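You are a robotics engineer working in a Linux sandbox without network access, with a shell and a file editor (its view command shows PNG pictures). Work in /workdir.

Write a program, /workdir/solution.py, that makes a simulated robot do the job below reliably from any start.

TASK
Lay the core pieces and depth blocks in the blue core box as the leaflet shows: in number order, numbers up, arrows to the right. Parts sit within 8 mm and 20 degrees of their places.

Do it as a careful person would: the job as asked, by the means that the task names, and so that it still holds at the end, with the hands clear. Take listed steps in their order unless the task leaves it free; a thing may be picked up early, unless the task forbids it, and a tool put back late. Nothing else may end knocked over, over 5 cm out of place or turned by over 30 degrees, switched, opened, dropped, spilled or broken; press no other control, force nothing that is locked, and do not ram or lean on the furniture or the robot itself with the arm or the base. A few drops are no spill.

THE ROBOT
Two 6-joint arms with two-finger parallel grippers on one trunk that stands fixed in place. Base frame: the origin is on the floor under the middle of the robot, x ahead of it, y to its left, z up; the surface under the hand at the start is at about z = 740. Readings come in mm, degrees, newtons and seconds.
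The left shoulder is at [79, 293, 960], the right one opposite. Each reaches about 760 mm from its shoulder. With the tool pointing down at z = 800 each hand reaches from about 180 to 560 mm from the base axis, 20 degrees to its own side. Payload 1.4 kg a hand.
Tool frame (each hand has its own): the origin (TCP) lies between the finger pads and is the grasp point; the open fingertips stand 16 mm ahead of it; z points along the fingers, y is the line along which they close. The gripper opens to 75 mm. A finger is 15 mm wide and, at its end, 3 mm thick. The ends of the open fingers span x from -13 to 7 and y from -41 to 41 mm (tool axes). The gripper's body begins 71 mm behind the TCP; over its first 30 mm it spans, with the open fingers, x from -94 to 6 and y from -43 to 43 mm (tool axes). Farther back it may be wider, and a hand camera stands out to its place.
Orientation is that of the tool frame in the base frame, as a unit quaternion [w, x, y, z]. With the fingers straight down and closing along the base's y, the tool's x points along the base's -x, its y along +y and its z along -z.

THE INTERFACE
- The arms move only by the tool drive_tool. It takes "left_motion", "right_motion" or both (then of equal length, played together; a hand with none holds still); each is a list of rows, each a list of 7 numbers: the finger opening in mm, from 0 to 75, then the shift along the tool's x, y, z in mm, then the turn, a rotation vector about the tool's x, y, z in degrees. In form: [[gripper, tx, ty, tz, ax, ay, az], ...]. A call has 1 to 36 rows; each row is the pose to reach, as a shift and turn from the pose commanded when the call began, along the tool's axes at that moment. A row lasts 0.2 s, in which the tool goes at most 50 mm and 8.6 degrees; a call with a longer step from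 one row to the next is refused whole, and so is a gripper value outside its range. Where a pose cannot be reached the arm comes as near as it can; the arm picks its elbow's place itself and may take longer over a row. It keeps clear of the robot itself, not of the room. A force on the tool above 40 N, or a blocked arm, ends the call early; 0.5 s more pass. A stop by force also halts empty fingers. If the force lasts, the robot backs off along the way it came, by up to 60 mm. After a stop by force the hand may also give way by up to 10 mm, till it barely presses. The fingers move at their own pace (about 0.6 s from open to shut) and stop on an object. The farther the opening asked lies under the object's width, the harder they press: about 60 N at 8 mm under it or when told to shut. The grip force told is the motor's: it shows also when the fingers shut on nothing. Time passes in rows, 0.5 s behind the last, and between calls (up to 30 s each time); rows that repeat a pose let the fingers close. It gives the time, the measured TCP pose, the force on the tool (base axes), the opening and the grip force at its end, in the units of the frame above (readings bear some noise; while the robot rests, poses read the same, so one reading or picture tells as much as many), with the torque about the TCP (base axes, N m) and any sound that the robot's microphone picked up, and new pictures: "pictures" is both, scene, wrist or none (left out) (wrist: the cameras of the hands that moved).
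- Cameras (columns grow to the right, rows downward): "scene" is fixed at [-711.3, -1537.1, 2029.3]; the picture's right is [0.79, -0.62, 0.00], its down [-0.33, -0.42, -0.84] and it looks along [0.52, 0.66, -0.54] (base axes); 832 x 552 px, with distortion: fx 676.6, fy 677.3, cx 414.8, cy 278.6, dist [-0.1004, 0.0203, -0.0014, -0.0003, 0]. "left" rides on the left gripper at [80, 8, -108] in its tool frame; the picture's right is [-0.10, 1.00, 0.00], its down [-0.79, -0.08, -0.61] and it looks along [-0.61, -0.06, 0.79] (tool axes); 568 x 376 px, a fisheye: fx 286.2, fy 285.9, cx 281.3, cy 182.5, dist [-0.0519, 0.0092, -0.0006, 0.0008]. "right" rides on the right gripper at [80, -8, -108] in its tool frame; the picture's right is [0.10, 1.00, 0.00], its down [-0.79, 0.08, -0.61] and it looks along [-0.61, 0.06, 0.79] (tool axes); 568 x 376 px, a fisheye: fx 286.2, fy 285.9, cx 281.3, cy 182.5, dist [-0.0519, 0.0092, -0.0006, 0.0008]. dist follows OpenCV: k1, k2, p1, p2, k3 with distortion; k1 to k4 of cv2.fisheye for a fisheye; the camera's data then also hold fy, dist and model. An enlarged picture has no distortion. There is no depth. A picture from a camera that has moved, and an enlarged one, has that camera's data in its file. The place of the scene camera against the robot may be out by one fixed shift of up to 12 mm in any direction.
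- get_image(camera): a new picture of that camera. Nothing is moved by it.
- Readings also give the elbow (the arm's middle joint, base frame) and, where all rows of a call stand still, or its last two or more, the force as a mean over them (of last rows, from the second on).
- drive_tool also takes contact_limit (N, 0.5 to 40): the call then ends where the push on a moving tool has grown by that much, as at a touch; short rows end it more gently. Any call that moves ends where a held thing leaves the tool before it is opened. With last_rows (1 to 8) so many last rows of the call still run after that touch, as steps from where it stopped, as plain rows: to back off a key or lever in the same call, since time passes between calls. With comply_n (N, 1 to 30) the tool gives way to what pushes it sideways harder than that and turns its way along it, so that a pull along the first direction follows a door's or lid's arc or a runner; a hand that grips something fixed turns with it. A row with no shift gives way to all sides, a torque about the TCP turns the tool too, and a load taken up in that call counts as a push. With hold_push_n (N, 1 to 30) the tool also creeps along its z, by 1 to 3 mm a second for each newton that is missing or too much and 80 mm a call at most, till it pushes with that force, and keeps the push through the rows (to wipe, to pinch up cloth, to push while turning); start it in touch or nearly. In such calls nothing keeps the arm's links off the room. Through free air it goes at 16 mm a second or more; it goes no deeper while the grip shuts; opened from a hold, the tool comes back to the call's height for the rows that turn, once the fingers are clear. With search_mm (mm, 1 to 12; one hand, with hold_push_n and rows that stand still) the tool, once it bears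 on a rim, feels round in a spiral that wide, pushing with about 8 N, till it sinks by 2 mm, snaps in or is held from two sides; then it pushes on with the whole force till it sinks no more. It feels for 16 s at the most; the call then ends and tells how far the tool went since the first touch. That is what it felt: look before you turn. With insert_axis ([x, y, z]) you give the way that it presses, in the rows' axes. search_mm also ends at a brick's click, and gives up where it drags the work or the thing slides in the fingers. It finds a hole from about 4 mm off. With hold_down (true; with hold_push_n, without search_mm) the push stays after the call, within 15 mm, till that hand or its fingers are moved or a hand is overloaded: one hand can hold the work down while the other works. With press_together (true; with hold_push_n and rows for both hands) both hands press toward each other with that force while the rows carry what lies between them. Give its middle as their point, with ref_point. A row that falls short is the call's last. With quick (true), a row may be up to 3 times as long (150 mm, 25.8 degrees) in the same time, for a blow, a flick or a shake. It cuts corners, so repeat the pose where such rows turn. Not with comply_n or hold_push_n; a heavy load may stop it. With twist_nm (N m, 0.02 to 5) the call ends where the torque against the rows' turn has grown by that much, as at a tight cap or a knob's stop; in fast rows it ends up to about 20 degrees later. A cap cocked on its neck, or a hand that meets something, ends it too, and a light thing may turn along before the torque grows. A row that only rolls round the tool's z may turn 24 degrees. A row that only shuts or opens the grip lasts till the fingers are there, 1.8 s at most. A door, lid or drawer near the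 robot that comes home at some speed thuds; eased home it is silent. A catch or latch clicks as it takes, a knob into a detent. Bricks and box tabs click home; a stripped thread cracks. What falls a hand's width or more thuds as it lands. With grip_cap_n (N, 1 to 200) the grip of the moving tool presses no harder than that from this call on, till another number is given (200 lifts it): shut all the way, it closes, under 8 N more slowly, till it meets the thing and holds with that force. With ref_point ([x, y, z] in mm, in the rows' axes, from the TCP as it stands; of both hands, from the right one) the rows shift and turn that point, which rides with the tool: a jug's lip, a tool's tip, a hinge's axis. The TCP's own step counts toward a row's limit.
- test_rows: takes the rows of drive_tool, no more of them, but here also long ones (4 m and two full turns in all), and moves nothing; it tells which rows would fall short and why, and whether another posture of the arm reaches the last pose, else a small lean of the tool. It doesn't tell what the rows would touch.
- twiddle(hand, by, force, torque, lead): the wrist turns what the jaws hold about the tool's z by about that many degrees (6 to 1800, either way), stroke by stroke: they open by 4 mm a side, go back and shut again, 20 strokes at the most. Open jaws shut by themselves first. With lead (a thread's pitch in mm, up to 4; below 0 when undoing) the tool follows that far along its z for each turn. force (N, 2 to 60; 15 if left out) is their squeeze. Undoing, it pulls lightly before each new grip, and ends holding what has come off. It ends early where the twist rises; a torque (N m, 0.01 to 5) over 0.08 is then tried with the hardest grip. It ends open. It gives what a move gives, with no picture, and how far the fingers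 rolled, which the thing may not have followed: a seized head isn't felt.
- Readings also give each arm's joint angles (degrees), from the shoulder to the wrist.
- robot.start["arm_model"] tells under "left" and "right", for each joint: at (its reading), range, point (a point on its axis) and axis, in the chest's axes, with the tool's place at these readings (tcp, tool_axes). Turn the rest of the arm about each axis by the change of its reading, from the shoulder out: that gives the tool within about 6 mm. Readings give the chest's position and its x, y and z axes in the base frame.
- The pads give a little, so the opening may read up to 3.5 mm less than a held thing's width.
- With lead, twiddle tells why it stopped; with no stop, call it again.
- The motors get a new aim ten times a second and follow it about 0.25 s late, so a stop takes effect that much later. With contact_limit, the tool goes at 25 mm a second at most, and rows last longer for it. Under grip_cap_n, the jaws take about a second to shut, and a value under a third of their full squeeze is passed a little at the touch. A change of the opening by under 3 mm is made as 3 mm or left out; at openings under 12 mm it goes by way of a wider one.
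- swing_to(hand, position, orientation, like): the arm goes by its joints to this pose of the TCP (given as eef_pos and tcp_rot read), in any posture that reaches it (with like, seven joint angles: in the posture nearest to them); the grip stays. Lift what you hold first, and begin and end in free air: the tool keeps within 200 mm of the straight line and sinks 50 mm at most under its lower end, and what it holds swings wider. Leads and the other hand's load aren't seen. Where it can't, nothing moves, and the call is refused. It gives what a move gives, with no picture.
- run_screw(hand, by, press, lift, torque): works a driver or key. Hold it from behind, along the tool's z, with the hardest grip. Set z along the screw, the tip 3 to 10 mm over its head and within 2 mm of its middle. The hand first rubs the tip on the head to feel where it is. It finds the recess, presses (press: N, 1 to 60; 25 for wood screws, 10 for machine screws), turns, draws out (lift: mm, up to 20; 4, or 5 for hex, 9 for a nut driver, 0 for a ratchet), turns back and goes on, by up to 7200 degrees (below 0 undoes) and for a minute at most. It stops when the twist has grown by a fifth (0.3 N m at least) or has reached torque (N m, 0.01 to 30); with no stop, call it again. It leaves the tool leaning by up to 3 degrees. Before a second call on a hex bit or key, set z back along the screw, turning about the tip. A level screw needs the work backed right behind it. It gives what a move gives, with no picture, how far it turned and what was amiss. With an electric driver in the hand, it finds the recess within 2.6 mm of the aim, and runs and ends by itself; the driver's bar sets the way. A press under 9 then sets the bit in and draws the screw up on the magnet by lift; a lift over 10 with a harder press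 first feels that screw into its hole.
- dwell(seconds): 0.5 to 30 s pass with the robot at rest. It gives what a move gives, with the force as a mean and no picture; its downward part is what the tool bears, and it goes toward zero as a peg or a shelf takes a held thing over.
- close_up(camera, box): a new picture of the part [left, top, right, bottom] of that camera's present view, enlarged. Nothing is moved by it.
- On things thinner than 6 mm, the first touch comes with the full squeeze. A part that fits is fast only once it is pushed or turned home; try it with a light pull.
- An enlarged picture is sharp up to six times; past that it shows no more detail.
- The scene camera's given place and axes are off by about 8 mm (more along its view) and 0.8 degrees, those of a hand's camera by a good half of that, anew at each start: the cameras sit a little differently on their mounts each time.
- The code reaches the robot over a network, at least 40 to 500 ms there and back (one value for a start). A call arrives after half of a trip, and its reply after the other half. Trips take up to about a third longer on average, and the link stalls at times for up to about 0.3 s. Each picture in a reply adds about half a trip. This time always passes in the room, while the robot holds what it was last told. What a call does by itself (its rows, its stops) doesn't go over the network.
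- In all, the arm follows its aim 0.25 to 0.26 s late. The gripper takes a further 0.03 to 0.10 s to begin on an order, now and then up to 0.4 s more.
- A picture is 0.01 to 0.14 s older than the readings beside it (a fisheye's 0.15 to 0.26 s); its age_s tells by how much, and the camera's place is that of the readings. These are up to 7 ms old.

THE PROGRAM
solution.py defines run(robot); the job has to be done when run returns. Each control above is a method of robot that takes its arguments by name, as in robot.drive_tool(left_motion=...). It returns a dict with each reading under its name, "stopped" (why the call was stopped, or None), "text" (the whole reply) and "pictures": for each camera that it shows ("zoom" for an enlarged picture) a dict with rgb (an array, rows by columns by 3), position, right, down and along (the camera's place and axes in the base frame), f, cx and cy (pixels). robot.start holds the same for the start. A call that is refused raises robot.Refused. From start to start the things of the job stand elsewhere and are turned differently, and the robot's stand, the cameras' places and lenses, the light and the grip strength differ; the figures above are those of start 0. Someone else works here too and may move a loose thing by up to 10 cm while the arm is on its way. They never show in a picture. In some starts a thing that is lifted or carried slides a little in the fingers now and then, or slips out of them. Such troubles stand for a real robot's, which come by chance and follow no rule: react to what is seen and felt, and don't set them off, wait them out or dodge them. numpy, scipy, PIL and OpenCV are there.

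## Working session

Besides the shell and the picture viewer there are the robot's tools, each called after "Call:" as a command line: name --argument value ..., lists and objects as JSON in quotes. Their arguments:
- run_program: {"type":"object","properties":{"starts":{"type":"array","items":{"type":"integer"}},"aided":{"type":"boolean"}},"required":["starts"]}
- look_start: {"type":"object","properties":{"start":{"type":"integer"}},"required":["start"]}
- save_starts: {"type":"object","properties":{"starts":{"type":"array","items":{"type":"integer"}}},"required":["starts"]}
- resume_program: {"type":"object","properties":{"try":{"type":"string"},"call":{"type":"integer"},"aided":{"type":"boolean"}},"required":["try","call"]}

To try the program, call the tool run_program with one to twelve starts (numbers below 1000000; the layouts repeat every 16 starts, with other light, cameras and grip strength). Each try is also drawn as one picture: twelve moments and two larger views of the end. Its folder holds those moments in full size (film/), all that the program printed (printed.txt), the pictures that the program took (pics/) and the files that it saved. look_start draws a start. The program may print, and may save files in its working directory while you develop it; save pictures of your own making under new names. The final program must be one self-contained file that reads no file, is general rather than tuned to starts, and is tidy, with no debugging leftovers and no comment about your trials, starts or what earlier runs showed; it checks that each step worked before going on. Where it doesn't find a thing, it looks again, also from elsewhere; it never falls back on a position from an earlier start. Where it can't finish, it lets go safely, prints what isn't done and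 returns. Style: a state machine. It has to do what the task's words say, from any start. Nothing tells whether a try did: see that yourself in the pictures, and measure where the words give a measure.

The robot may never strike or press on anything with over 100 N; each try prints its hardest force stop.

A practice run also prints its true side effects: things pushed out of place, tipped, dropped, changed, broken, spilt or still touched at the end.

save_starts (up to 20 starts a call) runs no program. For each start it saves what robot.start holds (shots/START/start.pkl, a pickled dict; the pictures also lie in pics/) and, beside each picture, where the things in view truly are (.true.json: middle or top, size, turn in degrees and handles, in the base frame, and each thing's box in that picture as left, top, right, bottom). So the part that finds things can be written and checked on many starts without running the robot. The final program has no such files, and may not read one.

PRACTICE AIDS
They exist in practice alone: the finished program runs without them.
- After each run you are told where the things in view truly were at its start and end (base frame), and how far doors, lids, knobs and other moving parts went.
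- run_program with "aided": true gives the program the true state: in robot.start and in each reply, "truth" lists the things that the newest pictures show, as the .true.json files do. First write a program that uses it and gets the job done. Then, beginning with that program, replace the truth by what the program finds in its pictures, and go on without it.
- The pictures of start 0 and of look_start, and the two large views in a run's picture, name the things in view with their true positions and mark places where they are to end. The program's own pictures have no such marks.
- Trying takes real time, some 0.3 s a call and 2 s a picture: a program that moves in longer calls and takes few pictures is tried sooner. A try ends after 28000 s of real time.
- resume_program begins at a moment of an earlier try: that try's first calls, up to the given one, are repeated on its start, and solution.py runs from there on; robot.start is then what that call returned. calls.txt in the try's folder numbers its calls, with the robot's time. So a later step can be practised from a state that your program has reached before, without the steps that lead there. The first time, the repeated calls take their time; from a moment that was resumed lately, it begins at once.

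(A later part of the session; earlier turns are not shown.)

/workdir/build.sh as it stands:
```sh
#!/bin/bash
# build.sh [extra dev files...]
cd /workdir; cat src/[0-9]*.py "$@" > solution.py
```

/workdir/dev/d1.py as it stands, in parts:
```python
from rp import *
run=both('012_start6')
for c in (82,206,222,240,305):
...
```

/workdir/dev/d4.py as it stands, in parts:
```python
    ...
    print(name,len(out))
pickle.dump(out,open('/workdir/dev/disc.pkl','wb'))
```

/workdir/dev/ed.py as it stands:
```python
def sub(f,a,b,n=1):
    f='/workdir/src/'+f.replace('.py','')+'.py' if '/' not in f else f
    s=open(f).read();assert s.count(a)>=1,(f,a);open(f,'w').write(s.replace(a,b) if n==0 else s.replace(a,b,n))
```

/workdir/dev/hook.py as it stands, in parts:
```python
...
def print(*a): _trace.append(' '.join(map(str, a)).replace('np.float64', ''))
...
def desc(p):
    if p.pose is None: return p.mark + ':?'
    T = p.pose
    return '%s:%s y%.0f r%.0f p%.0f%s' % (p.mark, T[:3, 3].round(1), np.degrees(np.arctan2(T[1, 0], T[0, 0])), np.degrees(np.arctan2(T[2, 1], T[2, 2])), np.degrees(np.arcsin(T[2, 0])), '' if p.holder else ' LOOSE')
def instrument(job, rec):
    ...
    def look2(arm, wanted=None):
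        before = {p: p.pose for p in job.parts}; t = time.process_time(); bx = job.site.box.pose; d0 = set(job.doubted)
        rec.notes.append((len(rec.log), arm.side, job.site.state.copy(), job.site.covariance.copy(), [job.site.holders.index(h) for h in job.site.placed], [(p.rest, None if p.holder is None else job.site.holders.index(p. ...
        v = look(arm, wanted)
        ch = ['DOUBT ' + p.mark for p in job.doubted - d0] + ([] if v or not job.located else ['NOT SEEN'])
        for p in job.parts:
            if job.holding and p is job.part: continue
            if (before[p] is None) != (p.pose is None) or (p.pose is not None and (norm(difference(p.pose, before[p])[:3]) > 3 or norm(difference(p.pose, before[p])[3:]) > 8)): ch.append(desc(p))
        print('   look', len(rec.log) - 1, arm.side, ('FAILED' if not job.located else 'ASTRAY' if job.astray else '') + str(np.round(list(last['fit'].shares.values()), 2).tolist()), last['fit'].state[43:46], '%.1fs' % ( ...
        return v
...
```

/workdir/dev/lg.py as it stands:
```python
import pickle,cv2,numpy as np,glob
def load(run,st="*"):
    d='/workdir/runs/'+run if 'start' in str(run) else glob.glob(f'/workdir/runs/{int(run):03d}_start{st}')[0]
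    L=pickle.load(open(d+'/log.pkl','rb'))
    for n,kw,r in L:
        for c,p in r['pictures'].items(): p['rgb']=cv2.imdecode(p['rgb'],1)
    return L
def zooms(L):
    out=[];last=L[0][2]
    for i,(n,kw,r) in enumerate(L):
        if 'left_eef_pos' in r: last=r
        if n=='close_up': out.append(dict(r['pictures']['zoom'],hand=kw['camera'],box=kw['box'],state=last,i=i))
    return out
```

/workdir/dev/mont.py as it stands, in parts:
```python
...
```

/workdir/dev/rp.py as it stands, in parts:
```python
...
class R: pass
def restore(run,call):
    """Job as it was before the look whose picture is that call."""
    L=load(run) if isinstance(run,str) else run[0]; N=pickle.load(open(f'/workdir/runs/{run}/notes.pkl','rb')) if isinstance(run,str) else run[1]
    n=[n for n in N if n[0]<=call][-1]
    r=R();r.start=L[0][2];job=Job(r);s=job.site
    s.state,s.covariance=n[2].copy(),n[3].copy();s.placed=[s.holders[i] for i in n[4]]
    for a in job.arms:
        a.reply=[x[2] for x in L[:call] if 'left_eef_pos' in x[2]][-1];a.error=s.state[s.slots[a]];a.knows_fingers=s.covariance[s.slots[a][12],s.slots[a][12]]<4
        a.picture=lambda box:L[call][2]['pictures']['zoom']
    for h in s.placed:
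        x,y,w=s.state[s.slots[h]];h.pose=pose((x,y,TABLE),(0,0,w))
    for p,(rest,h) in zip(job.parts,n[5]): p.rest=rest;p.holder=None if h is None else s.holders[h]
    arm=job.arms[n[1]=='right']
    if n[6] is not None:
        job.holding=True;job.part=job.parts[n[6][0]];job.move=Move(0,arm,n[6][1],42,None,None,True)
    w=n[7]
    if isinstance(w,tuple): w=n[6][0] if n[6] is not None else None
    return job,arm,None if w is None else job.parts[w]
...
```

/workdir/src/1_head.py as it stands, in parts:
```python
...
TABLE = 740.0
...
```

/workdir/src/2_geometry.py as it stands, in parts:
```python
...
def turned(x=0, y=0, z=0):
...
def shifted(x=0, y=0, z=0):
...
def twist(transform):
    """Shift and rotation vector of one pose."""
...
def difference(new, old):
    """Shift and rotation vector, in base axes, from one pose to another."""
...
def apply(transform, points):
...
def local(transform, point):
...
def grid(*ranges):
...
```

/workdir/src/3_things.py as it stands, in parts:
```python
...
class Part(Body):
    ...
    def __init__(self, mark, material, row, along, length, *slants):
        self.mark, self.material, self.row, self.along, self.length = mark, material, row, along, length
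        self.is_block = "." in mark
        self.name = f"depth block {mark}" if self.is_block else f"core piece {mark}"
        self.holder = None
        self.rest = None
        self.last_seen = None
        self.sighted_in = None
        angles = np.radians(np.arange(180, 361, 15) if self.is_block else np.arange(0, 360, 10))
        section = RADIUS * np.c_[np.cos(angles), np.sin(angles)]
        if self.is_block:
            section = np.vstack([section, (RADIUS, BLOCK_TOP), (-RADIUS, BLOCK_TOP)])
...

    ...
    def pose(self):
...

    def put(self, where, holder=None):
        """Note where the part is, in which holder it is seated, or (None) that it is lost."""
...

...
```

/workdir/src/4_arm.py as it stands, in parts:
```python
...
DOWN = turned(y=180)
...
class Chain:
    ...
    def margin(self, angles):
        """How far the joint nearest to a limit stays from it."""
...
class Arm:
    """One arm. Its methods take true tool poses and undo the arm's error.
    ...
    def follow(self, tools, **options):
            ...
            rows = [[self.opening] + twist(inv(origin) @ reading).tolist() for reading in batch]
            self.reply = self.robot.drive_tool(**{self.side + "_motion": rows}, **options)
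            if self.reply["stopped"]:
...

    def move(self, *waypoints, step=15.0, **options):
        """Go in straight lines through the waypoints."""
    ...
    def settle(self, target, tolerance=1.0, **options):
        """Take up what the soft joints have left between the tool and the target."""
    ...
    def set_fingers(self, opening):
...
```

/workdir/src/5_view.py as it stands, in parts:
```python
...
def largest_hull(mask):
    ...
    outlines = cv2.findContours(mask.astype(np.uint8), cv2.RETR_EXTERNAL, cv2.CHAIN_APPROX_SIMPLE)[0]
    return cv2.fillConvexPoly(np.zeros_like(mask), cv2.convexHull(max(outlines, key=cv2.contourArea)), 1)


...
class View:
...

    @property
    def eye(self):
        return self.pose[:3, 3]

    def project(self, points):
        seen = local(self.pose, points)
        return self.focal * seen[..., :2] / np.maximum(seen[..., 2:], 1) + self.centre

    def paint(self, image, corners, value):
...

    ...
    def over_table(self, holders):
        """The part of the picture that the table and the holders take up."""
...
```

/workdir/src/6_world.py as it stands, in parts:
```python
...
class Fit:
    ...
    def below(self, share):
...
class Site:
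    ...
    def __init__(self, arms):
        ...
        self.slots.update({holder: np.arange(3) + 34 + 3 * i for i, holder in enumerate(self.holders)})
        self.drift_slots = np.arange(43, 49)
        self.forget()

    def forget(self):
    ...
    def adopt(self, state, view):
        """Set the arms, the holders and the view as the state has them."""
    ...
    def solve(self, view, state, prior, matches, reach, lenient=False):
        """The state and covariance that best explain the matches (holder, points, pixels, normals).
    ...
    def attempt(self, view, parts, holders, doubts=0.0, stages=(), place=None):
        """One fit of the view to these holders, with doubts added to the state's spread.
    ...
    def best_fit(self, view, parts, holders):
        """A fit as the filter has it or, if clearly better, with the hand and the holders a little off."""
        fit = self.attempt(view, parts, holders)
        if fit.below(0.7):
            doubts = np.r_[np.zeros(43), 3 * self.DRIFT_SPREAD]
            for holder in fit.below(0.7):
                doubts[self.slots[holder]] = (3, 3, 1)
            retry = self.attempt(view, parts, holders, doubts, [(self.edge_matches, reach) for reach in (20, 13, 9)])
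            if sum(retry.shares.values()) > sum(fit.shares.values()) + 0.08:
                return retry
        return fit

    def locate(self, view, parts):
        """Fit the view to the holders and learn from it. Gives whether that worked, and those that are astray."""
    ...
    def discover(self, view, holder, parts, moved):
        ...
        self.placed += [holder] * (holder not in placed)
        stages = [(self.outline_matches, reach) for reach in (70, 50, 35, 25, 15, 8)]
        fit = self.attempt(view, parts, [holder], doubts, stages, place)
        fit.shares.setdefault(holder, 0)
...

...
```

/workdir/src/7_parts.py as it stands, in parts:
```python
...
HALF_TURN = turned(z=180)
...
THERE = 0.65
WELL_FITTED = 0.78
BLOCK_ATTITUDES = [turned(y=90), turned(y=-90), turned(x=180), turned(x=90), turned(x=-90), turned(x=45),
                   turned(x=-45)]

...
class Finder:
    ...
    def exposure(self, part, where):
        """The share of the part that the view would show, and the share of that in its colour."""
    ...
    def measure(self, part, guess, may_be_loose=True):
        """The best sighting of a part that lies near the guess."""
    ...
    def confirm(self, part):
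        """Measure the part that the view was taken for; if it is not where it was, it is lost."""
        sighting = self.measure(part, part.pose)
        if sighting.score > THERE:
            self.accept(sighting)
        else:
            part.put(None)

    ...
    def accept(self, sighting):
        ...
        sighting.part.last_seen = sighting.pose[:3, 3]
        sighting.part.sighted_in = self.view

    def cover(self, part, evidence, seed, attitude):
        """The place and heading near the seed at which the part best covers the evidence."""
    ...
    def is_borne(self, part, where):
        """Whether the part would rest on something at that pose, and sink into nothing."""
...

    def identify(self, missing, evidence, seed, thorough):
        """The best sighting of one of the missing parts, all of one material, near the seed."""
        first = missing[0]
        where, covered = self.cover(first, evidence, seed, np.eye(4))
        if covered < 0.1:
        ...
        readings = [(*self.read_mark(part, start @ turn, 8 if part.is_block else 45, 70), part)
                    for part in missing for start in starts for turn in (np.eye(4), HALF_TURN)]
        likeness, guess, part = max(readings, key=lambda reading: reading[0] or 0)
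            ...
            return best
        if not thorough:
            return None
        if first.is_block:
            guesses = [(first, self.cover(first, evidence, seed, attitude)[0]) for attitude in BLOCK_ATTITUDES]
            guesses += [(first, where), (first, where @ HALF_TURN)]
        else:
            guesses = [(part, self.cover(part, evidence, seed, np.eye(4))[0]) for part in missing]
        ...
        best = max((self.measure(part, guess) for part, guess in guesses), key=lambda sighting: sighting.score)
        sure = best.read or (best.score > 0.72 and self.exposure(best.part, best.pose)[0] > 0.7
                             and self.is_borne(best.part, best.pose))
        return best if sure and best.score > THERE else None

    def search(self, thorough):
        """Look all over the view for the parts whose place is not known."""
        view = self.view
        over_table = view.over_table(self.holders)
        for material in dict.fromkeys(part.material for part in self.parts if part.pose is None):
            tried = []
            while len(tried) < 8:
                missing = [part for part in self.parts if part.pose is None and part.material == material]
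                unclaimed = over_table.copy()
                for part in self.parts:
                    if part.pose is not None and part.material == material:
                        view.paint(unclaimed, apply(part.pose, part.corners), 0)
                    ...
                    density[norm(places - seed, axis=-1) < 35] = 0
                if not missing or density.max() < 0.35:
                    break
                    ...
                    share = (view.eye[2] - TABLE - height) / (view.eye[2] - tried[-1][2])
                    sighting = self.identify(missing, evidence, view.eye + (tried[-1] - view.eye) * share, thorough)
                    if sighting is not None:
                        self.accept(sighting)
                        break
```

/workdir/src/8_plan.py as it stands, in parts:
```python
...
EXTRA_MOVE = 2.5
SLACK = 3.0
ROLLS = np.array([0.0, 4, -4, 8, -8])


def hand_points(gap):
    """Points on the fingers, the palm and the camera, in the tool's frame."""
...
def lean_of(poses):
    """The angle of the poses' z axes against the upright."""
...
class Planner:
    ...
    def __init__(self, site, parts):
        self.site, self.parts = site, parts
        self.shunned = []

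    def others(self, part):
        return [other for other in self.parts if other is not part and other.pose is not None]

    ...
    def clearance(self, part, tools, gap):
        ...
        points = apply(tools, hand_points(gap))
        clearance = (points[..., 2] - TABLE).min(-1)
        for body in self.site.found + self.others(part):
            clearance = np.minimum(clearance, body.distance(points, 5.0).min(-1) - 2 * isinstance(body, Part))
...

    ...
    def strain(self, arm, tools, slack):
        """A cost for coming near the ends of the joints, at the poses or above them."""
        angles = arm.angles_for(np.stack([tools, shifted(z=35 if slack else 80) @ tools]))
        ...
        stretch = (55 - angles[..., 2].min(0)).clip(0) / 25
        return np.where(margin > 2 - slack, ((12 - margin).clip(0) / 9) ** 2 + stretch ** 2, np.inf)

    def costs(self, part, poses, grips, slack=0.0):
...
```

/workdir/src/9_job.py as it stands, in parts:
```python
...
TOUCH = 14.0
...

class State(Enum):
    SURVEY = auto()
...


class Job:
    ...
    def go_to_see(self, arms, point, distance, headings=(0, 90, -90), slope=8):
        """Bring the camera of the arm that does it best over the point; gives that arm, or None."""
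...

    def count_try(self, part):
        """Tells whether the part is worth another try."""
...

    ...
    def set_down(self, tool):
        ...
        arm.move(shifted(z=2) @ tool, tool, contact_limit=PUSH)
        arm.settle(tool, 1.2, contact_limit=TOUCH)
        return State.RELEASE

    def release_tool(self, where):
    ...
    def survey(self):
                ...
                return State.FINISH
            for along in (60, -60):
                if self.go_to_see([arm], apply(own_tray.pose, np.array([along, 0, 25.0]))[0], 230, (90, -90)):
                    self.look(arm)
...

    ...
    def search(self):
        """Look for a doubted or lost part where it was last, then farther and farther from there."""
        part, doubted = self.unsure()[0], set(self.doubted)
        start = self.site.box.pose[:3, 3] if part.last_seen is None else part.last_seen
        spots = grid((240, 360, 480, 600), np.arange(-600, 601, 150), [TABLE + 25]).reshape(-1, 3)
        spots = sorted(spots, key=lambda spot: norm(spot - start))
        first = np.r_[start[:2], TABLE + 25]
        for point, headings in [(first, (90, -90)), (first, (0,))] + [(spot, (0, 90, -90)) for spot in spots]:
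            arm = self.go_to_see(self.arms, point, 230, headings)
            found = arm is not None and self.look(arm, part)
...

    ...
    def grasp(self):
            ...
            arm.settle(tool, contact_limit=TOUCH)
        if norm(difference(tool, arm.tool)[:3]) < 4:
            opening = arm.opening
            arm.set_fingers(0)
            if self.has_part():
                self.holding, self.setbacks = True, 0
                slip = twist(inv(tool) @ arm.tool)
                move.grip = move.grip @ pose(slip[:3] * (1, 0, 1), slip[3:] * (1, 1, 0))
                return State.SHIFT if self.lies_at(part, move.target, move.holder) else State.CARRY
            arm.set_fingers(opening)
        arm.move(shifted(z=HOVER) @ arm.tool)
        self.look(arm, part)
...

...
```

```bash
cd /workdir/dev; python - <<'E'
from dv import *
L=load('014_start26')
print(L[0][2]['arm_model']['left']['range'],L[0][2]['arm_model']['left']['at'])
for c in (94,95,109,111): print(c,L[c][2]['text'][:700],'\n')
print(L[0][2]['arm_model']['left']['point'])
E
grep -l -i "fell short\|falls short\|short of" ../runs/*/calls.txt | head; python - <<'E'
import sys;sys.path.insert(0,'/workdir/dev')
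from dv import *
import re,collections
for name in ['012_start6','013_start17','013_start18','013_start20']+['014_start%d'%i for i in (21,24,25,26,27,28)]:
    L=pickle.load(open(f'/workdir/runs/{name}/log.pkl','rb'));cnt=collections.Counter();Q=[]
    for c,(n,kw,r) in enumerate(L):
        if n=='drive_tool':
            t=r['text'].split('\n')[0];cnt[re.sub(r'[-0-9.]+','#',t)[:150]]+=1
            Q+=[r['left_joint angles'],r['right_joint angles']]
    print(name,np.min(Q,0),np.max(Q,0));print('   ',[(k,v) for k,v in cnt.items() if 'time' not in k[:6]][:6])
E
```

```text
[[-148.0, 173.0], [-88.0, 118.0], [0.0, 0.0], [2.0, 175.0], [-88.0, 88.0], [2.0, 178.0], [-118.0, 118.0]] [-3.68, 10.82, 0.0, 96.55, 72.55, 89.88, -3.78]
94 time: 314.6
left_eef_pos: [302.7, 368.5, 788.6]
left_tcp_rot: [0.202, 0.035, 0.979, -0.006]
left_wrist_force: [0.9, -0.9, -0.1]
left_ft_torque: [0.07, 0.08, 0.04]
left_finger_gap: 23.0
left_finger_force: 53.8
left_joint angles: [-17.8, 4.7, 0.0, 149.9, 3.6, 81.6, -20.3]
left_elbow: [99.9, 313.0, 1223.1]
left hand out of reach, approached as far as the arm can: row 14 (row 14: the arm would meet the robot's body; short by 2.0 mm and 6.0 degrees)
right_eef_pos: [260.0, -494.5, 963.2]
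right_tcp_rot: [0.009, 0.303, 0.953, -0.015]
right_wrist_force: [0.5, 0.1, 0.3]
right_ft_torque: [0.01, -0.02, 0.03]
right_finger_gap: 75.0
right_finger_force: 0.1
right_joint angles: [-42.4, 9.5, 0.0, 97.8, 71.0, 

95 time: 315.5
left_eef_pos: [302.7, 368.6, 788.6]
left_tcp_rot: [0.202, 0.035, 0.979, -0.006]
left_wrist_force: [2.0, 0.0, -0.5]
left_ft_torque: [0.01, 0.05, 0.01]
left_finger_gap: 23.0
left_finger_force: 54.3
left_joint angles: [-17.8, 4.7, 0.0, 149.9, 3.6, 81.6, -20.3]
left_elbow: [99.9, 313.0, 1223.1]
left hand out of reach, approached as far as the arm can: row 1 (row 1: the arm would meet the robot's body; short by 1.0 mm and 3.0 degrees)
right_eef_pos: [260.0, -494.5, 963.2]
right_tcp_rot: [0.009, 0.303, 0.953, -0.015]
right_wrist_force: [0.2, -0.8, 0.5]
right_ft_torque: [0.02, -0.02, -0.01]
right_finger_gap: 75.0
right_finger_force: 0.0
right_joint angles: [-42.4, 9.5, 0.0, 97.8, 71.0,  

109 time: 364.1
left_eef_pos: [287.3, 367.0, 841.4]
left_tcp_rot: [0.278, 0.045, 0.959, 0.019]
left_wrist_force: [-0.2, -0.5, -0.8]
left_ft_torque: [0.06, -0.07, 0.03]
left_finger_gap: 38.0
left_finger_force: 0.2
left_joint angles: [-19.1, -17.7, 0.0, 156.0, 10.7, 80.5, -21.9]
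left_elbow: [3.0, 280.1, 1211.1]
right_eef_pos: [259.8, -494.4, 963.2]
right_tcp_rot: [0.008, 0.302, 0.953, -0.014]
right_wrist_force: [0.1, 0.6, 1.1]
right_ft_torque: [0.0, 0.02, 0.0]
right_finger_gap: 75.0
right_finger_force: 0.1
right_joint angles: [-42.4, 9.6, 0.0, 97.8, 71.1, 91.1, -7.2]
right_elbow: [107.1, -343.1, 1219.9]
left joints allow a turn about the tool's z of: [100.0, -150.0]
chest position: [0.0, 0.1, 960. 

111 time: 366.2
left_eef_pos: [288.4, 367.6, 820.4]
left_tcp_rot: [0.286, 0.039, 0.957, 0.017]
left_wrist_force: [0.3, -1.7, 0.5]
left_ft_torque: [-0.01, 0.03, -0.03]
left_finger_gap: 38.0
left_finger_force: 0.1
left_joint angles: [-19.7, -13.1, 0.0, 159.5, 1.8, 79.9, -21.5]
left_elbow: [22.1, 286.7, 1216.8]
left hand out of reach, approached as far as the arm can: row 2 (row 2: the arm would meet the robot's body; short by 5.0 mm and 0.0 degrees)
right_eef_pos: [259.8, -494.4, 963.2]
right_tcp_rot: [0.008, 0.302, 0.953, -0.014]
right_wrist_force: [0.5, -0.1, -0.1]
right_ft_torque: [0.01, -0.02, 0.01]
right_finger_gap: 75.0
right_finger_force: 0.1
right_joint angles: [-42.4, 9.6, 0.0, 97.8, 71.1 

[[60.0, 300.0, -40.9], [80.0, 301.3, 0.0], [80.0, 301.3, 0.0], [129.4, 304.4, 259.3], [380.6, 320.6, 243.4], [420.2, 323.2, 169.5], [380.8, 320.6, 134.1]]
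012_start6 [ -44.2    4.     0.    38.1   15.2   64.2 -104.3] [ 45.1  69.1   0.  122.   81.5 113.1 115.6]
    []
013_start17 [ -48.8  -12.1    0.    45.1   23.    65.8 -101.3] [ 58.1  64.7   0.  153.7  83.2 106.8 110.5]
    []
013_start18 [ -43.6    3.6    0.    40.7   22.5   79.8 -113.3] [ 50.7  67.1   0.  135.2  81.8  97.9 114.8]
    []
013_start20 [ -43.8  -14.6    0.    46.5   17.4   78.4 -109.5] [ 61.8  61.8   0.  157.8  81.3 105.2 104.2]
    []
014_start21 [ -43.8   -0.4    0.    39.6   22.5   73.  -111.7] [ 53.4  67.3   0.  145.6  80.8  98.3 112.1]
    []
014_start24 [-43.4   5.7   0.   41.3  29.1  67.1 -96. ] [ 49.2  67.1   0.  130.8  82.6  99.4 114.1]
    []
014_start25 [-49.1 -13.8   0.   43.1  21.4  72.7 -98.8] [ 64.2  67.1   0.  155.3  81.2  98.  110.8]
    []
014_start26 [ -53.   -23.8    0.    41.5    1.6   73.7 -114.2] [ 62.5  63.6   0.  159.7  80.2  99.  113.2]
    []
014_start27 [ -44.6  -20.     0.    46.4   16.1   75.1 -110.6] [ 65.8  60.5   0.  161.1  81.9 112.6 110.9]
    []
014_start28 [ -44.1    0.9    0.    45.1   20.8   66.4 -103.4] [ 59.   64.9   0.  144.2  80.7 106.2 111.2]
    []
```

```bash
cd /workdir; cat > dev/probe.py <<'E'


def run(robot):
    import re
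    arm = Arm(robot, "left"); o = arm.reading
    for heading, tilt in ((0, 0), (0, 30), (90, 0), (180, 0)):
        for y in (60, 300, 480):
            out = []
            for z in (770, 800, 830, 860, 890):
                xs = list(range(340, 99, -10))
                tools = [pose((x, y, z)) @ turned(y=-tilt) @ turned(z=heading if heading < 180 else 125) @ DOWN for x in xs]
                r = robot.test_rows(left_motion=[[75.0] + twist(inv(o) @ t).tolist() for t in tools])
                m = re.search(r"row (\d+)[^\n]*", r["text"])
                out.append((z, xs[int(m.group(1)) - 1], 'body' if 'body' in m.group(0)[:90] else m.group(0)[:70]) if m else (z, None))
            print(heading, tilt, y, out)
    print(r["text"][:500])
E
./build.sh dev/probe.py; python - <<'E'
import pickle,re
for name in ['012_start6','013_start17','013_start18','013_start20']+['014_start%d'%i for i in (21,24,25,26,27,28)]:
    L=pickle.load(open(f'/workdir/runs/{name}/log.pkl','rb'))
    print(name,[(c,m.group(0)[-75:]) for c,(n,kw,r) in enumerate(L) if (m:=re.search('out of reach[^\n]*',r.get('text','')))][:3])
E
```

```text
012_start6 []
013_start17 []
013_start18 []
013_start20 []
014_start21 []
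014_start24 []
014_start25 []
014_start26 [(94, "w 14: the arm would meet the robot's body; short by 2.0 mm and 6.0 degrees)"), (95, "ow 1: the arm would meet the robot's body; short by 1.0 mm and 3.0 degrees)"), (96, "ow 1: the arm would meet the robot's body; short by 1.0 mm and 3.0 degrees)")]
014_start27 []
014_start28 []
```

Call:
run_program --starts '[26]' --aided true

```text
start 26: the program ran to its end; ended at 11 s after 60 calls; force stops 0; side effects: none; picture: runs/015_start26/film.png
truly, at the start (base frame, mm): core box middle [376.0, 97.0, 770.0], turned -87.0 degrees; green depth block middle [306.0, 367.0, 766.0], turned -90.0 degrees; sandstone core piece middle [374.0, -192.0, 765.0], turned -90.0 degrees; sandstone core piece middle [442.0, 481.0, 765.0], turned 90.0 degrees; sandstone core piece middle [238.0, -304.0, 765.0], turned -90.0 degrees; mudstone core piece middle [238.0, 487.0, 765.0], turned -90.0 degrees; mudstone core piece middle [442.0, -298.0, 765.0], turned 90.0 degrees; mudstone core piece middle [374.0, 372.0, 765.0], turned -90.0 degrees; yellow depth block middle [306.0, -187.0, 766.0], turned -90.0 degrees; limestone core piece middle [306.0, 480.0, 765.0], turned -90.0 degrees; limestone core piece middle [374.0, -300.0, 765.0], turned -90.0 degrees; limestone core piece middle [238.0, 371.0, 765.0], turned 90.0 degrees; shale core piece middle [442.0, -183.0, 765.0], turned -90.0 degrees; orange depth block middle [374.0, 483.0, 766.0], turned -90.0 degrees; shale core piece middle [238.0, -182.0, 765.0], turned 90.0 degrees; shale core piece middle [442.0, 372.0, 765.0], turned -90.0 degrees
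truly, at the end (base frame, mm): core box middle [376.0, 97.0, 770.0], turned -87.0 degrees; green depth block middle [306.0, 367.0, 766.0], turned -90.0 degrees; sandstone core piece middle [374.0, -192.0, 765.0], turned -90.0 degrees; sandstone core piece middle [442.0, 481.0, 765.0], turned 90.0 degrees; sandstone core piece middle [238.0, -304.0, 765.0], turned -90.0 degrees; mudstone core piece middle [238.0, 487.0, 765.0], turned -90.0 degrees; mudstone core piece middle [442.0, -298.0, 765.0], turned 90.0 degrees; mudstone core piece middle [374.0, 372.0, 765.0], turned -90.0 degrees; yellow depth block middle [306.0, -187.0, 766.0], turned -90.0 degrees; limestone core piece middle [306.0, 480.0, 765.0], turned -90.0 degrees; limestone core piece middle [374.0, -300.0, 765.0], turned -90.0 degrees; limestone core piece middle [238.0, 371.0, 765.0], turned 90.0 degrees; shale core piece middle [442.0, -183.0, 765.0], turned -90.0 degrees; orange depth block middle [374.0, 483.0, 766.0], turned -90.0 degrees; shale core piece middle [238.0, -182.0, 765.0], turned 90.0 degrees; shale core piece middle [442.0, 372.0, 765.0], turned -90.0 degrees
 14, 15, 16, 17, 18, 19, 20, 21, '), (830, 180, 'body'), (860, 160, 'body'), (890, None)]
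0 30 300 [(770, 310, 'row 4, 5, 6, 7, 8, 9, 10, 11, 12, 13, 14, 15, 16, 17, 18, 19, 20, 21, '), (800, 310, 'row 4, 5, 6, 7, 8, 9, 10, 11, 12, 13, 14, 15, 16, 17, 18, 19, 20, 21, '), (830, 250, 'row 10, 11, 12, 13, 14, 15, 16, 17, 18, 19, 20, 21, 22, 23, 24, 25 (ro'), (860, 260, 'row 9, 10, 11, 12, 13, 14, 15, 16, 17, 18, 19, 20, 21, 22, 23, 24, 25 '), (890, 270, 'row 8, 9, 10, 11, 12, 13, 14, 15, 16, 17, 18, 19, 20, 21, 22, 23, 24, ')]
0 30 480 [(770, 190, 'body'), (800, 190, 'body'), (830, 180, 'body'), (860, None), (890, None)]
90 0 60 [(770, 340, 'row 1, 2, 3, 4, 5, 6, 7, 8, 9, 10, 11, 12, 13, 14, 15, 16, 17, 18, 19,'), (800, 340, 'row 1, 2, 3, 4, 5, 6, 7, 8, 9, 10, 11, 12, 13, 14, 15, 16, 17, 18, 19,'), (830, 340, 'row 1, 2, 3, 4, 5, 6, 7, 8, 9, 10, 11, 12, 13, 14, 15, 16, 17, 18, 19,'), (860, 340, 'row 1, 2, 3, 4, 5, 6, 7, 8, 9, 10, 11, 12, 13, 14, 15, 16, 17, 18, 19,'), (890, 340, 'row 1, 2, 3, 4, 5, 6, 7, 8, 9, 10, 11, 12, 13, 14, 15, 16, 17, 18, 19,')]
90 0 300 [(770, 220, 'row 13, 14, 15, 16, 17, 18, 19, 20, 21, 22, 23, 24, 25 (row 13: the ar'), (800, 220, 'row 13, 14, 15, 16, 17, 18, 19, 20, 21, 22, 23, 24, 25 (row 13: the ar'), (830, 210, 'row 14, 15, 16, 17, 18, 19, 20, 21, 22, 23, 24, 25 (row 14: the arm wo'), (860, 200, 'row 15, 16, 17, 18, 19, 20, 21, 22, 23, 24, 25 (row 15: the arm would '), (890, 180, 'body')]
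90 0 480 [(770, 100, 'body'), (800, None), (830, None), (860, None), (890, None)]
180 0 60 [(770, 340, 'row 1, 2, 3, 4, 5, 6, 7, 8, 9, 10, 11, 12, 13, 14, 15, 16, 17, 18, 19,'), (800, 340, 'row 1, 2, 3, 4, 5, 6, 7, 8, 9, 10, 11, 12, 13, 14, 15, 16, 17, 18, 19,'), (830, 340, 'row 1, 2, 3, 4, 5, 6, 7, 8, 9, 10, 11, 12, 13, 14, 15, 16, 17, 18, 19,'), (860, 340, 'row 1, 2, 3, 4, 5, 6, 7, 8, 9, 10, 11, 12, 13, 14, 15, 16, 17, 18, 19,'), (890, 340, 'row 1, 2, 3, 4, 5, 6, 7, 8, 9, 10, 11, 12, 13, 14, 15, 16, 17, 18, 19,')]
180 0 300 [(770, 260, 'row 9, 10, 11, 12, 13, 14, 15, 16, 17, 18, 19, 20, 21, 22, 23, 24, 25 '), (800, 260, 'row 9, 10, 11, 12, 13, 14, 15, 16, 17, 18, 19, 20, 21, 22, 23, 24, 25 '), (830, 220, 'row 13, 14, 15, 16, 17, 18, 19, 20, 21, 22, 23, 24, 25 (row 13: the ar'), (860, 200, 'row 15, 16, 17, 18, 19, 20, 21, 22, 23, 24, 25 (row 15: the arm would '), (890, 210, 'row 14, 15, 16, 17, 18, 19, 20, 21, 22, 23, 24, 25 (row 14: the arm wo')]
180 0 480 [(770, None), (800, None), (830, None), (860, None), (890, None)]
every row is in reach
```

```bash
cd /workdir; ./build.sh dev/hook.py; sed -E "s/'row [^']*'/R/g; s/'body'/B/g" runs/015_start26/printed.txt; python - <<'E'
import json,glob
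print(open('/workdir/runs/015_start26/calls.txt').read()[:600])
E
```

```text
0 0 60 [(770, 160, B), (800, 160, B), (830, 160, B), (860, 160, B), (890, None)]
0 0 300 [(770, 200, R), (800, 210, R), (830, 220, R), (860, 220, R), (890, 210, R)]
0 0 480 [(770, 160, B), (800, 160, B), (830, 160, B), (860, None), (890, None)]
0 30 60 [(770, 310, R), (800, 310, R), (830, 180, B), (860, 160, B), (890, None)]
0 30 300 [(770, 310, R), (800, 310, R), (830, 250, R), (860, 260, R), (890, 270, R)]
0 30 480 [(770, 190, B), (800, 190, B), (830, 180, B), (860, None), (890, None)]
90 0 60 [(770, 340, R), (800, 340, R), (830, 340, R), (860, 340, R), (890, 340, R)]
90 0 300 [(770, 220, R), (800, 220, R), (830, 210, R), (860, 200, R), (890, 180, B)]
90 0 480 [(770, 100, B), (800, None), (830, None), (860, None), (890, None)]
180 0 60 [(770, 340, R), (800, 340, R), (830, 340, R), (860, 340, R), (890, 340, R)]
180 0 300 [(770, 260, R), (800, 260, R), (830, 220, R), (860, 200, R), (890, 210, R)]
180 0 480 [(770, None), (800, None), (830, None), (860, None), (890, None)]
every row is in reach
1 0.1 s test_rows
2 0.3 s test_rows
3 0.5 s test_rows
4 0.7 s test_rows
5 0.8 s test_rows
6 1.0 s test_rows
7 1.2 s test_rows
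8 1.4 s test_rows
9 1.6 s test_rows
10 1.8 s test_rows
11 1.9 s test_rows
12 2.1 s test_rows
13 2.3 s test_rows
14 2.5 s test_rows
15 2.7 s test_rows
16 2.9 s test_rows
17 3.0 s test_rows
18 3.2 s test_rows
19 3.4 s test_rows
20 3.6 s test_rows
21 3.7 s test_rows
22 3.9 s test_rows
23 4.1 s test_rows
24 4.3 s test_rows
25 4.5 s test_rows
26 4.7 s test_rows
27 4.8 s test_rows
28 5.1 s test_rows
29 5.2 s test_rows
30 5.4 s test_rows
31 5.6 s test_rows
32 5.8 s test_rows
3
```

```bash
cd /workdir/dev; cat > d7.py <<'E'
from rp import *
L=load('014_start26');r=R();r.start=L[0][2];arm=Arm(r,'left')
for line in open('/workdir/runs/015_start26/printed.txt'):
    if '[' not in line: continue
    h,t,y=map(int,line.split()[:3]);o=eval(line[line.index('['):])
    for e in o:
        if e[1] in(None,340): continue
        T=pose((e[1],y,e[0]))@turned(y=-t)@turned(z=h if h<180 else 125)@DOWN
        P=apply(T,hand_points(75));q=arm.chain.solve(T)
        print(h,t,y,e[:2],q.round(0),'margin %.0f'%arm.chain.margin(q),'wrist',apply(T,local(arm.chain.tool,arm.chain.wrist)[None])[0].round(0),'min x',P[P[:,0].argmin()].round(0))
E
python d7.py
```

```text
0 0 60 (770, 160) [ 59.  22. 132.  26.  90.  59.] margin 43 wrist [204.  60. 936.] min x [ 55.  30. 855.]
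0 0 60 (800, 160) [ 59.  17. 130.  33.  90.  59.] margin 45 wrist [204.  60. 966.] min x [ 55.  30. 885.]
0 0 60 (830, 160) [ 59.  12. 127.  40.  90.  59.] margin 48 wrist [204.  60. 996.] min x [ 55.  30. 915.]
0 0 60 (860, 160) [ 59.   8. 124.  48.  90.  59.] margin 40 wrist [ 204.   60. 1026.] min x [ 55.  30. 945.]
0 0 300 (770, 200) [  0.   6. 155.  19.  90.   0.] margin 20 wrist [244. 300. 936.] min x [ 95. 270. 855.]
0 0 300 (800, 210) [  0.   0. 150.  29.  90.   0.] margin 25 wrist [254. 300. 966.] min x [105. 270. 885.]
0 0 300 (830, 220) [  0.  -4. 145.  39.  90.   0.] margin 30 wrist [264. 300. 996.] min x [115. 270. 915.]
0 0 300 (860, 220) [  0.  -8. 141.  48.  90.   0.] margin 34 wrist [ 264.  300. 1026.] min x [115. 270. 945.]
0 0 300 (890, 210) [  0. -14. 138.  56.  90.   0.] margin 32 wrist [ 254.  300. 1056.] min x [105. 270. 975.]
0 0 480 (770, 160) [-51.  14. 144.  22.  90. -51.] margin 31 wrist [204. 480. 936.] min x [ 55. 450. 855.]
0 0 480 (800, 160) [-51.   8. 142.  30.  90. -51.] margin 33 wrist [204. 480. 966.] min x [ 55. 450. 885.]
0 0 480 (830, 160) [-51.   2. 139.  39.  90. -51.] margin 36 wrist [204. 480. 996.] min x [ 55. 450. 915.]
0 30 60 (770, 310) [ 50.  25. 130.   5. 112.  45.] margin 45 wrist [265.  60. 936.] min x [162.  30. 817.]
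0 30 60 (800, 310) [ 50.  19. 128.  12. 112.  45.] margin 47 wrist [265.  60. 966.] min x [162.  30. 847.]
0 30 60 (830, 180) [ 73.   4. 137.  29. 119.  70.] margin 38 wrist [135.  60. 996.] min x [ 32.  30. 877.]
0 30 60 (860, 160) [ 77.  -1. 134.  39. 119.  75.] margin 41 wrist [ 115.   60. 1026.] min x [ 12.  30. 907.]
0 30 300 (770, 310) [  0.   6. 159. -16.  90.   0.] margin 16 wrist [265. 300. 936.] min x [162. 270. 817.]
0 30 300 (800, 310) [  0.  -3. 157.  -4.  90.   0.] margin 18 wrist [265. 300. 966.] min x [162. 270. 847.]
0 30 300 (830, 250) [  0. -29. 164.  15.  90.   0.] margin 11 wrist [205. 300. 996.] min x [102. 270. 877.]
0 30 300 (860, 260) [  0. -31. 157.  24.  90.   0.] margin 18 wrist [ 215.  300. 1026.] min x [112. 270. 907.]
0 30 300 (890, 270) [  0. -31. 150.  31.  90.   0.] margin 25 wrist [ 225.  300. 1056.] min x [122. 270. 937.]
0 30 480 (770, 190) [-65.   6. 156.   4.  63. -61.] margin 19 wrist [145. 480. 936.] min x [ 42. 450. 817.]
0 30 480 (800, 190) [-65.  -2. 153.  15.  63. -61.] margin 22 wrist [145. 480. 966.] min x [ 42. 450. 847.]
0 30 480 (830, 180) [-67.  -9. 150.  27.  63. -64.] margin 25 wrist [135. 480. 996.] min x [ 32. 450. 877.]
90 0 300 (770, 220) [-15.   3. 159.  18.  90.  75.] margin 16 wrist [220. 344. 936.] min x [162. 291. 830.]
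90 0 300 (800, 220) [-15.  -6. 156.  30.  90.  75.] margin 19 wrist [220. 344. 966.] min x [162. 291. 860.]
90 0 300 (830, 210) [-16. -16. 154.  41.  90.  74.] margin 21 wrist [210. 344. 996.] min x [152. 291. 890.]
90 0 300 (860, 200) [-17. -23. 151.  52.  90.  73.] margin 24 wrist [ 200.  344. 1026.] min x [142. 291. 920.]
90 0 300 (890, 180) [-20. -32. 148.  64.  90.  70.] margin 24 wrist [ 180.  344. 1056.] min x [122. 291. 950.]
90 0 480 (770, 100) [-80.  14. 145.  21.  90.  10.] margin 30 wrist [100. 524. 936.] min x [ 42. 471. 830.]
180 0 300 (770, 260) [-12.   5. 156.  19.  90. 113.] margin 5 wrist [235. 336. 936.] min x [170. 352. 838.]
180 0 300 (800, 260) [-12.  -3. 154.  30.  90. 113.] margin 5 wrist [235. 336. 966.] min x [170. 352. 868.]
180 0 300 (830, 220) [-15. -20. 157.  43.  90. 110.] margin 8 wrist [195. 336. 996.] min x [130. 352. 898.]
180 0 300 (860, 200) [-17. -31. 155.  56.  90. 108.] margin 10 wrist [ 175.  336. 1026.] min x [110. 352. 928.]
180 0 300 (890, 210) [-16. -31. 148.  63.  90. 109.] margin 9 wrist [ 185.  336. 1056.] min x [120. 352. 958.]
```

```bash
cd /workdir/dev; cat > e5.py <<'E'
from ed import sub
# --- calibration: a third, coarse tier
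sub('6_world','''        """A fit as the filter has it or, if clearly better, with the hand and the holders a little off."""
        fit = self.attempt(view, parts, holders)
        if fit.below(0.7):
            doubts = np.r_[np.zeros(43), 3 * self.DRIFT_SPREAD]
            for holder in fit.below(0.7):
                doubts[self.slots[holder]] = (3, 3, 1)
            retry = self.attempt(view, parts, holders, doubts, [(self.edge_matches, reach) for reach in (20, 13, 9)])
            if sum(retry.shares.values()) > sum(fit.shares.values()) + 0.08:
                return retry
        return fit
''','''        """A fit as the filter has it or, if clearly better, with the hand and the holders a little off."""
        fit = self.attempt(view, parts, holders)
        for stages in ([(self.edge_matches, reach) for reach in (20, 13, 9)], self.outline_stages):
            if fit.below(0.7):
                doubts = np.r_[np.zeros(43), 3 * self.DRIFT_SPREAD]
                for holder in fit.below(0.7):
                    doubts[self.slots[holder]] = (3, 3, 1)
                retry = self.attempt(view, parts, holders, doubts, stages)
                if sum(retry.shares.values()) > sum(fit.shares.values()) + 0.08:
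                    fit = retry
        return fit
''')
sub('6_world','''        stages = [(self.outline_matches, reach) for reach in (70, 50, 35, 25, 15, 8)]
        fit = self.attempt(view, parts, [holder], doubts, stages, place)''','''        fit = self.attempt(view, parts, [holder], doubts, self.outline_stages, place)''')
sub('6_world','''        self.drift_slots = np.arange(43, 49)
''','''        self.drift_slots = np.arange(43, 49)
        self.outline_stages = [(self.outline_matches, reach) for reach in (70, 50, 35, 25, 15, 8)]
''')
sub('5_view','''    return cv2.fillConvexPoly(np.zeros_like(mask), cv2.convexHull(max(outlines, key=cv2.contourArea)), 1)
''','''    if not outlines:
        return mask
    return cv2.fillConvexPoly(np.zeros_like(mask), cv2.convexHull(max(outlines, key=cv2.contourArea)), 1)
''')
# --- parts: a sighting without the mark is only a guess
sub('3_things','''        self.sighted_in = None
''','''        self.sighted_in = None
        self.guessed = False
''')
sub('3_things','''    def put(self, where, holder=None):''','''    @property
    def known(self):
        """Whether the part has a pose that rests on more than its shape."""
        return self.rest is not None and not self.guessed

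    def put(self, where, holder=None):''')
sub('7_parts','''if other is not part and other.pose is not None]''','''if other is not part and other.known]''')
sub('7_parts','''        sighting = self.measure(part, part.pose)
        if sighting.score > THERE:
            self.accept(sighting)
''','''        sighting = self.measure(part, part.pose)
        if sighting.score > THERE:
            self.accept(sighting)
            part.guessed = not sighting.read
''')
sub('7_parts','''        sighting.part.sighted_in = self.view
''','''        sighting.part.sighted_in = self.view
        sighting.part.guessed &= not sighting.read
''')
sub('7_parts','''    def identify(self, missing, evidence, seed, thorough):
        """The best sighting of one of the missing parts, all of one material, near the seed."""
        first = missing[0]
''','''    def stands_out(self, part, where, evidence):
        """Whether the part at that pose is near, in plain view and has other colours all round it."""
        shape = np.zeros_like(evidence)
        self.view.paint(shape, apply(where, part.corners), 1)
        ring = cv2.dilate(shape, np.ones((27, 27))) > cv2.dilate(shape, np.ones((9, 9)))
        return (norm(where[:3, 3] - self.view.eye) < 300 and self.exposure(part, where)[0] > 0.75
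                and evidence[ring].mean() < -0.25)

    def identify(self, sought, evidence, seed, thorough):
        """The best sighting near the seed of a sought part, all of one material; if thorough, also by shape."""
        first = sought[0]
''')
sub('7_parts','''for part in missing for start in starts''','''for part in sought for start in starts''')
sub('7_parts','''        if not thorough:
            return None
        if first.is_block:
            guesses = [(first, self.cover(first, evidence, seed, attitude)[0]) for attitude in BLOCK_ATTITUDES]
            guesses += [(first, where), (first, where @ HALF_TURN)]
        else:''','''        missing = [part for part in sought if part.pose is None]
        if not (thorough and missing):
            return None
        if first.is_block:
            guesses = [self.cover(first, evidence, seed, attitude)[0] for attitude in BLOCK_ATTITUDES]
            guesses = [(first, shifted(*where[:3, 3]) @ turn @ shifted(*-where[:3, 3]) @ where)
                       for where in guesses for turn in (np.eye(4), HALF_TURN)]
        else:''')
sub('7_parts','''BLOCK_ATTITUDES = [turned(y=90), turned(y=-90), turned(x=180), turned(x=90), turned(x=-90), turned(x=45),
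                   turned(x=-45)]''','''BLOCK_ATTITUDES = [turned(x=roll) for roll in (0, 45, -45, 90, -90, 180)] + [turned(y=90), turned(y=-90)]''')
sub('7_parts','''        sure = best.read or (best.score > 0.72 and self.exposure(best.part, best.pose)[0] > 0.7
                             and self.is_borne(best.part, best.pose))''','''        sure = best.read or (best.score > 0.72 and self.stands_out(best.part, best.pose, evidence)
                             and self.is_borne(best.part, best.pose))''')
sub('7_parts','''        """Look all over the view for the parts whose place is not known."""''','''        """Look all over the view for the parts whose place is not known, or only guessed."""''')
sub('7_parts','''for part in self.parts if part.pose is None):
            tried = []
            while len(tried) < 8:
                missing = [part for part in self.parts if part.pose is None and part.material == material]
                unclaimed = over_table.copy()
                for part in self.parts:
                    if part.pose is not None and part.material == material:''','''for part in self.parts if not part.known):
            tried = []
            while len(tried) < 8:
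                sought = [part for part in self.parts if not part.known and part.material == material]
                unclaimed = over_table.copy()
                for part in self.parts:
                    if part.known and part.material == material:''')
sub('7_parts','''if not missing or density.max()''','''if not sought or density.max()''')
sub('7_parts','''self.identify(missing, evidence, view.eye + (tried[-1] - view.eye) * share, thorough)
                    if sighting is not None:
                        self.accept(sighting)
                        break''','''self.identify(sought, evidence, view.eye + (tried[-1] - view.eye) * share, thorough)
                    if sighting is not None:
                        self.adopt(sighting, sought)
                        break''')
sub('7_parts','''    def search(self, thorough):''','''    def adopt(self, sighting, sought):
        """Accept what a search has found; a guess gives way to a reading of the same spot, but not to a guess."""
        rivals = [part for part in sought if part is not sighting.part and part.pose is not None
                  and norm(part.pose[:3, 3] - sighting.pose[:3, 3]) < 35]
        if sighting.read or not rivals:
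            for part in rivals:
                part.put(None)
            sighting.part.guessed = True
            self.accept(sighting)

    def search(self, thorough):''')
sub('9_job','''                self.holding, self.setbacks = True, 0
''','''                self.holding, self.setbacks, part.guessed = True, 0, False
''')
# --- the robot's own body, and poses that have failed
sub('8_plan','''SLACK = 3.0
''','''SLACK = 3.0
TRUNK_FRONT = 168.0
''')
sub('8_plan','''        clearance = (points[..., 2] - TABLE).min(-1)
''','''        clearance = np.minimum(points[..., 2] - TABLE, points[..., 0] - TRUNK_FRONT).min(-1)
''')
sub('8_plan','''        self.shunned = []
''','''        self.shunned = []
        self.failures = {arm: [] for arm in site.arms}
''')
sub('8_plan','''        """A cost for coming near the ends of the joints, at the poses or above them."""''','''        """A cost for coming near the ends of the joints, at the poses or above them, or near a pose that failed."""''')
sub('8_plan','''        return np.where(margin > 2 - slack, ((12 - margin).clip(0) / 9) ** 2 + stretch ** 2, np.inf)
''','''        costs = ((12 - margin).clip(0) / 9) ** 2 + stretch ** 2
        for failure in self.failures[arm]:
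            costs += 6 * np.exp(-(((tools - failure) / (0.25, 0.25, 0.25, 25)) ** 2).sum((-1, -2)))
        return np.where(margin > 2 - slack, costs, np.inf)
''')
sub('9_job','''    def count_try(self, part):''','''    def reached(self, tool, tolerance):
        """Whether the tool has got to that pose; if not, plans avoid the pose from now on."""
        arm = self.move.arm
        miss = difference(tool, arm.tool)
        if max(norm(miss[:3]), norm(miss[3:])) > tolerance:
            self.planner.failures[arm].append(tool)
            return False
        return True

    def count_try(self, part):''')
sub('9_job','''        if norm(difference(tool, arm.tool)[:3]) < 4:
            opening''','''        if self.reached(tool, 4):
            opening''')
sub('9_job','''            arm.set_fingers(opening)
''','''            self.planner.failures[arm].append(tool)
            arm.set_fingers(opening)
''')
sub('9_job','''        arm.settle(tool, 1.2, contact_limit=TOUCH)
        return State.RELEASE''','''        arm.settle(tool, 1.2, contact_limit=TOUCH)
        self.reached(tool, 6)
        return State.RELEASE''')
sub('9_job','''        start = self.site.box.pose[:3, 3] if part.last_seen is None else part.last_seen
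        spots = grid((240, 360, 480, 600), np.arange(-600, 601, 150), [TABLE + 25]).reshape(-1, 3)
        spots = sorted(spots, key=lambda spot: norm(spot - start))
        first = np.r_[start[:2], TABLE + 25]
        for point, headings in [(first, (90, -90)), (first, (0,))] + [(spot, (0, 90, -90)) for spot in spots]:
''','''        if part.last_seen is None:
            trays = sorted(self.site.holders[1:], key=lambda tray: sum(other.holder is tray for other in self.parts))
            likely = [point for tray in trays for point in halves(tray)]
        else:
            likely = [np.r_[part.last_seen[:2], TABLE + 25]]
        spots = grid((240, 360, 480, 600), np.arange(-600, 601, 150), [TABLE + 25]).reshape(-1, 3)
        stops = [(point, headings) for headings in ((90, -90), (0,)) for point in likely]
        stops += [(spot, (0, 90, -90)) for spot in sorted(spots, key=lambda spot: norm(spot - likely[0]))]
        for point, headings in stops:
''')
sub('9_job','''            for along in (60, -60):
                if self.go_to_see([arm], apply(own_tray.pose, np.array([along, 0, 25.0]))[0], 230, (90, -90)):''','''            for point in halves(own_tray):
                if self.go_to_see([arm], point, 230, (90, -90)):''')
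sub('9_job','''class State(Enum):''','''def halves(holder):
    """The middles of the holder's two halves, at the height of the parts."""
    return apply(holder.pose, np.array([(60, 0, 25.0), (-60, 0, 25.0)]))


class State(Enum):''')
sub('/workdir/dev/hook.py',"for p in job.parts], (job.parts.index","for p in job.parts], (job.parts.index")
sub('/workdir/dev/hook.py',"None if wanted is None else job.parts.index(wanted)))","None if wanted is None else job.parts.index(wanted), [p.guessed for p in job.parts]))")
sub('/workdir/dev/hook.py',"'' if p.holder else ' LOOSE')","('' if p.holder else ' LOOSE') + ' GUESS' * p.guessed)")
sub('/workdir/dev/dv.py',"'' if p.holder else ' LOOSE')","('' if p.holder else ' LOOSE')+' GUESS'*p.guessed)")
sub('/workdir/dev/rp.py',"    arm=job.arms[n[1]=='right']\n","    arm=job.arms[n[1]=='right']\n    for i,p in enumerate(job.parts): p.guessed=n[8][i] if len(n)>8 else (p.pose is not None and lean_of(p.pose)>80)\n")
E
python e5.py; cd ..; ./build.sh dev/hook.py; cd dev; python rp.py 014_start26 10 12 27 41 89 101 104 108 | cut -c1-420
```

```text
10 True doubt [] 2.0s 12.0:[302.2 364.3 765.1] y-90 r-1 p-0; 4:[234.8 480.5 765. ] y-90 r1 p-0; 6:[370.4 364.  765. ] y-90 r0 p0; 9:[234.3 364.5 765. ] y90 r-1 p-0; 12:[438.3 363.6 765. ] y-90 r-1 p0
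12 True doubt [] 1.4s 2:[438.  479.7 765.1] y89 r0 p-0; 4:[233.9 481.7 765.1] y-91 r-0 p-0; 7:[302.  480.9 765. ] y-91 r0 p-0; 12.7:[370.  480.3 765.2] y-91 r0 p-0Traceback (most recent call last):
  File "/workdir/dev/rp.py", line 26, in <module>
    job,arm,w=restore(run,c);before={p:desc(p) for p in job.parts};t=time.time();v=job.take_view(arm);job.take_view=lambda a:v;ok=job.look(arm,w)
                                       ~~~~^^^
  File "/workdir/dev/dv.py", line 20, in desc
    T=p.pose;return '%s:%s y%.0f r%.0f p%.0f%s'%(p.mark,T[:3,3].round(1),yaw(T),np.degrees(np.arctan2(T[2,1],T[2,2])),np.degrees(np.arcsin(T[2,0])),('' if p.holder else ' LOOSE')+' GUESS'*p.guessed)
                                                                                                                                                                                   ~~~~~~~~^~~~~~~~~~
TypeError: can't multiply sequence by non-int of type 'numpy.bool'
```

```bash
cd /workdir/dev; sed -i "s/' GUESS'\*p.guessed/' GUESS'*int(p.guessed)/" dv.py; sed -i "s/' GUESS' \* p.guessed/' GUESS' * int(p.guessed)/" hook.py; cd ..; ./build.sh dev/hook.py; cd dev; python rp.py 014_start26 27 41 89 101 104 108 | cut -c1-420; cd ..; for s in 25 27; do W=150 dev/tr.sh 014_start$s | grep -B2 -E "SEARCH" | grep -E "DOUBT|NOT SEEN|SEARCH|STOPP"; echo; done
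```

```text
27 False doubt [] 19.3s 6:[369.1 363.1 765. ] y-90 r0 p-0; 12:[437.2 362.9 765. ] y-90 r-0 p-0
41 False doubt [] 1.2s 
89 True doubt ['12.7'] 0.5s 12.0:[299.9 364.4 765.1] y-90 r1 p0; 4:[231.8 480.7 765. ] y-90 r-0 p-0; 6:[367.7 364.6 765. ] y-90 r-1 p0; 7:[300.  480.6 765. ] y-90 r-0 p0; 9:[231.7 364.5 765. ] y90 r-0 p-0
101 True doubt ['12.7'] 1.5s 12.0:[297.  361.4 765.1] y-91 r43 p-0; 6:[368.2 364.4 765. ] y-90 r1 p0; 7:[300.  480.3 764.9] y-90 r-0 p0; 9:[232.  364.4 764.7] y90 r0 p-0; 12:[435.5 364.5 765. ] y-90 r0 p-0
104 True doubt [] 6.9s 7:[688.1  68.1 766.7] y-101 r-180 p2 LOOSE GUESS
108 True doubt [] 1.4s 12.0:[296.6 361.7 765.3] y-91 r44 p-0; 4:[231.7 480.8 765. ] y-90 r-0 p-0; 6:[367.6 364.6 765. ] y-90 r-1 p0; 7:[299.8 480.7 765. ] y-90 r0 p0; 9:[231.5 364.6 765. ] y90 r-0 p-0; 12.7:[367.7 480.2 765.1] y-90 r0 p0
 look 37 left [0.93, 0.74] [0.3 -0.6 -0.5] 1.5s NOT SEEN
40 SEARCH>CHOOSE 
 look 61 left [0.96, 0.89] [0.4 -0.2 -1.2] 1.5s NOT SEEN
63 SEARCH>CHOOSE 
187 SEARCH>CHOOSE 
 look 284 right [0.94] [-0.2 0.2 -0.1] 0.4s DOUBT 12.7
286 SEARCH>CHOOSE 
 look 329 right [0.91, 0.82] [-0.8 0.2 -0.3] 0.4s DOUBT 12.4
331 SEARCH>CHOOSE 
333 SEARCH>CHOOSE 

 look 41 left [0.95] [-1.3 -0. -0.3] 8.2s NOT SEEN
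43 SEARCH>CHOOSE 
56 SEARCH>CHOOSE 
108 SEARCH>CHOOSE 
161 SEARCH>CHOOSE 
217 SEARCH>CHOOSE 
331 SEARCH>CHOOSE 
```

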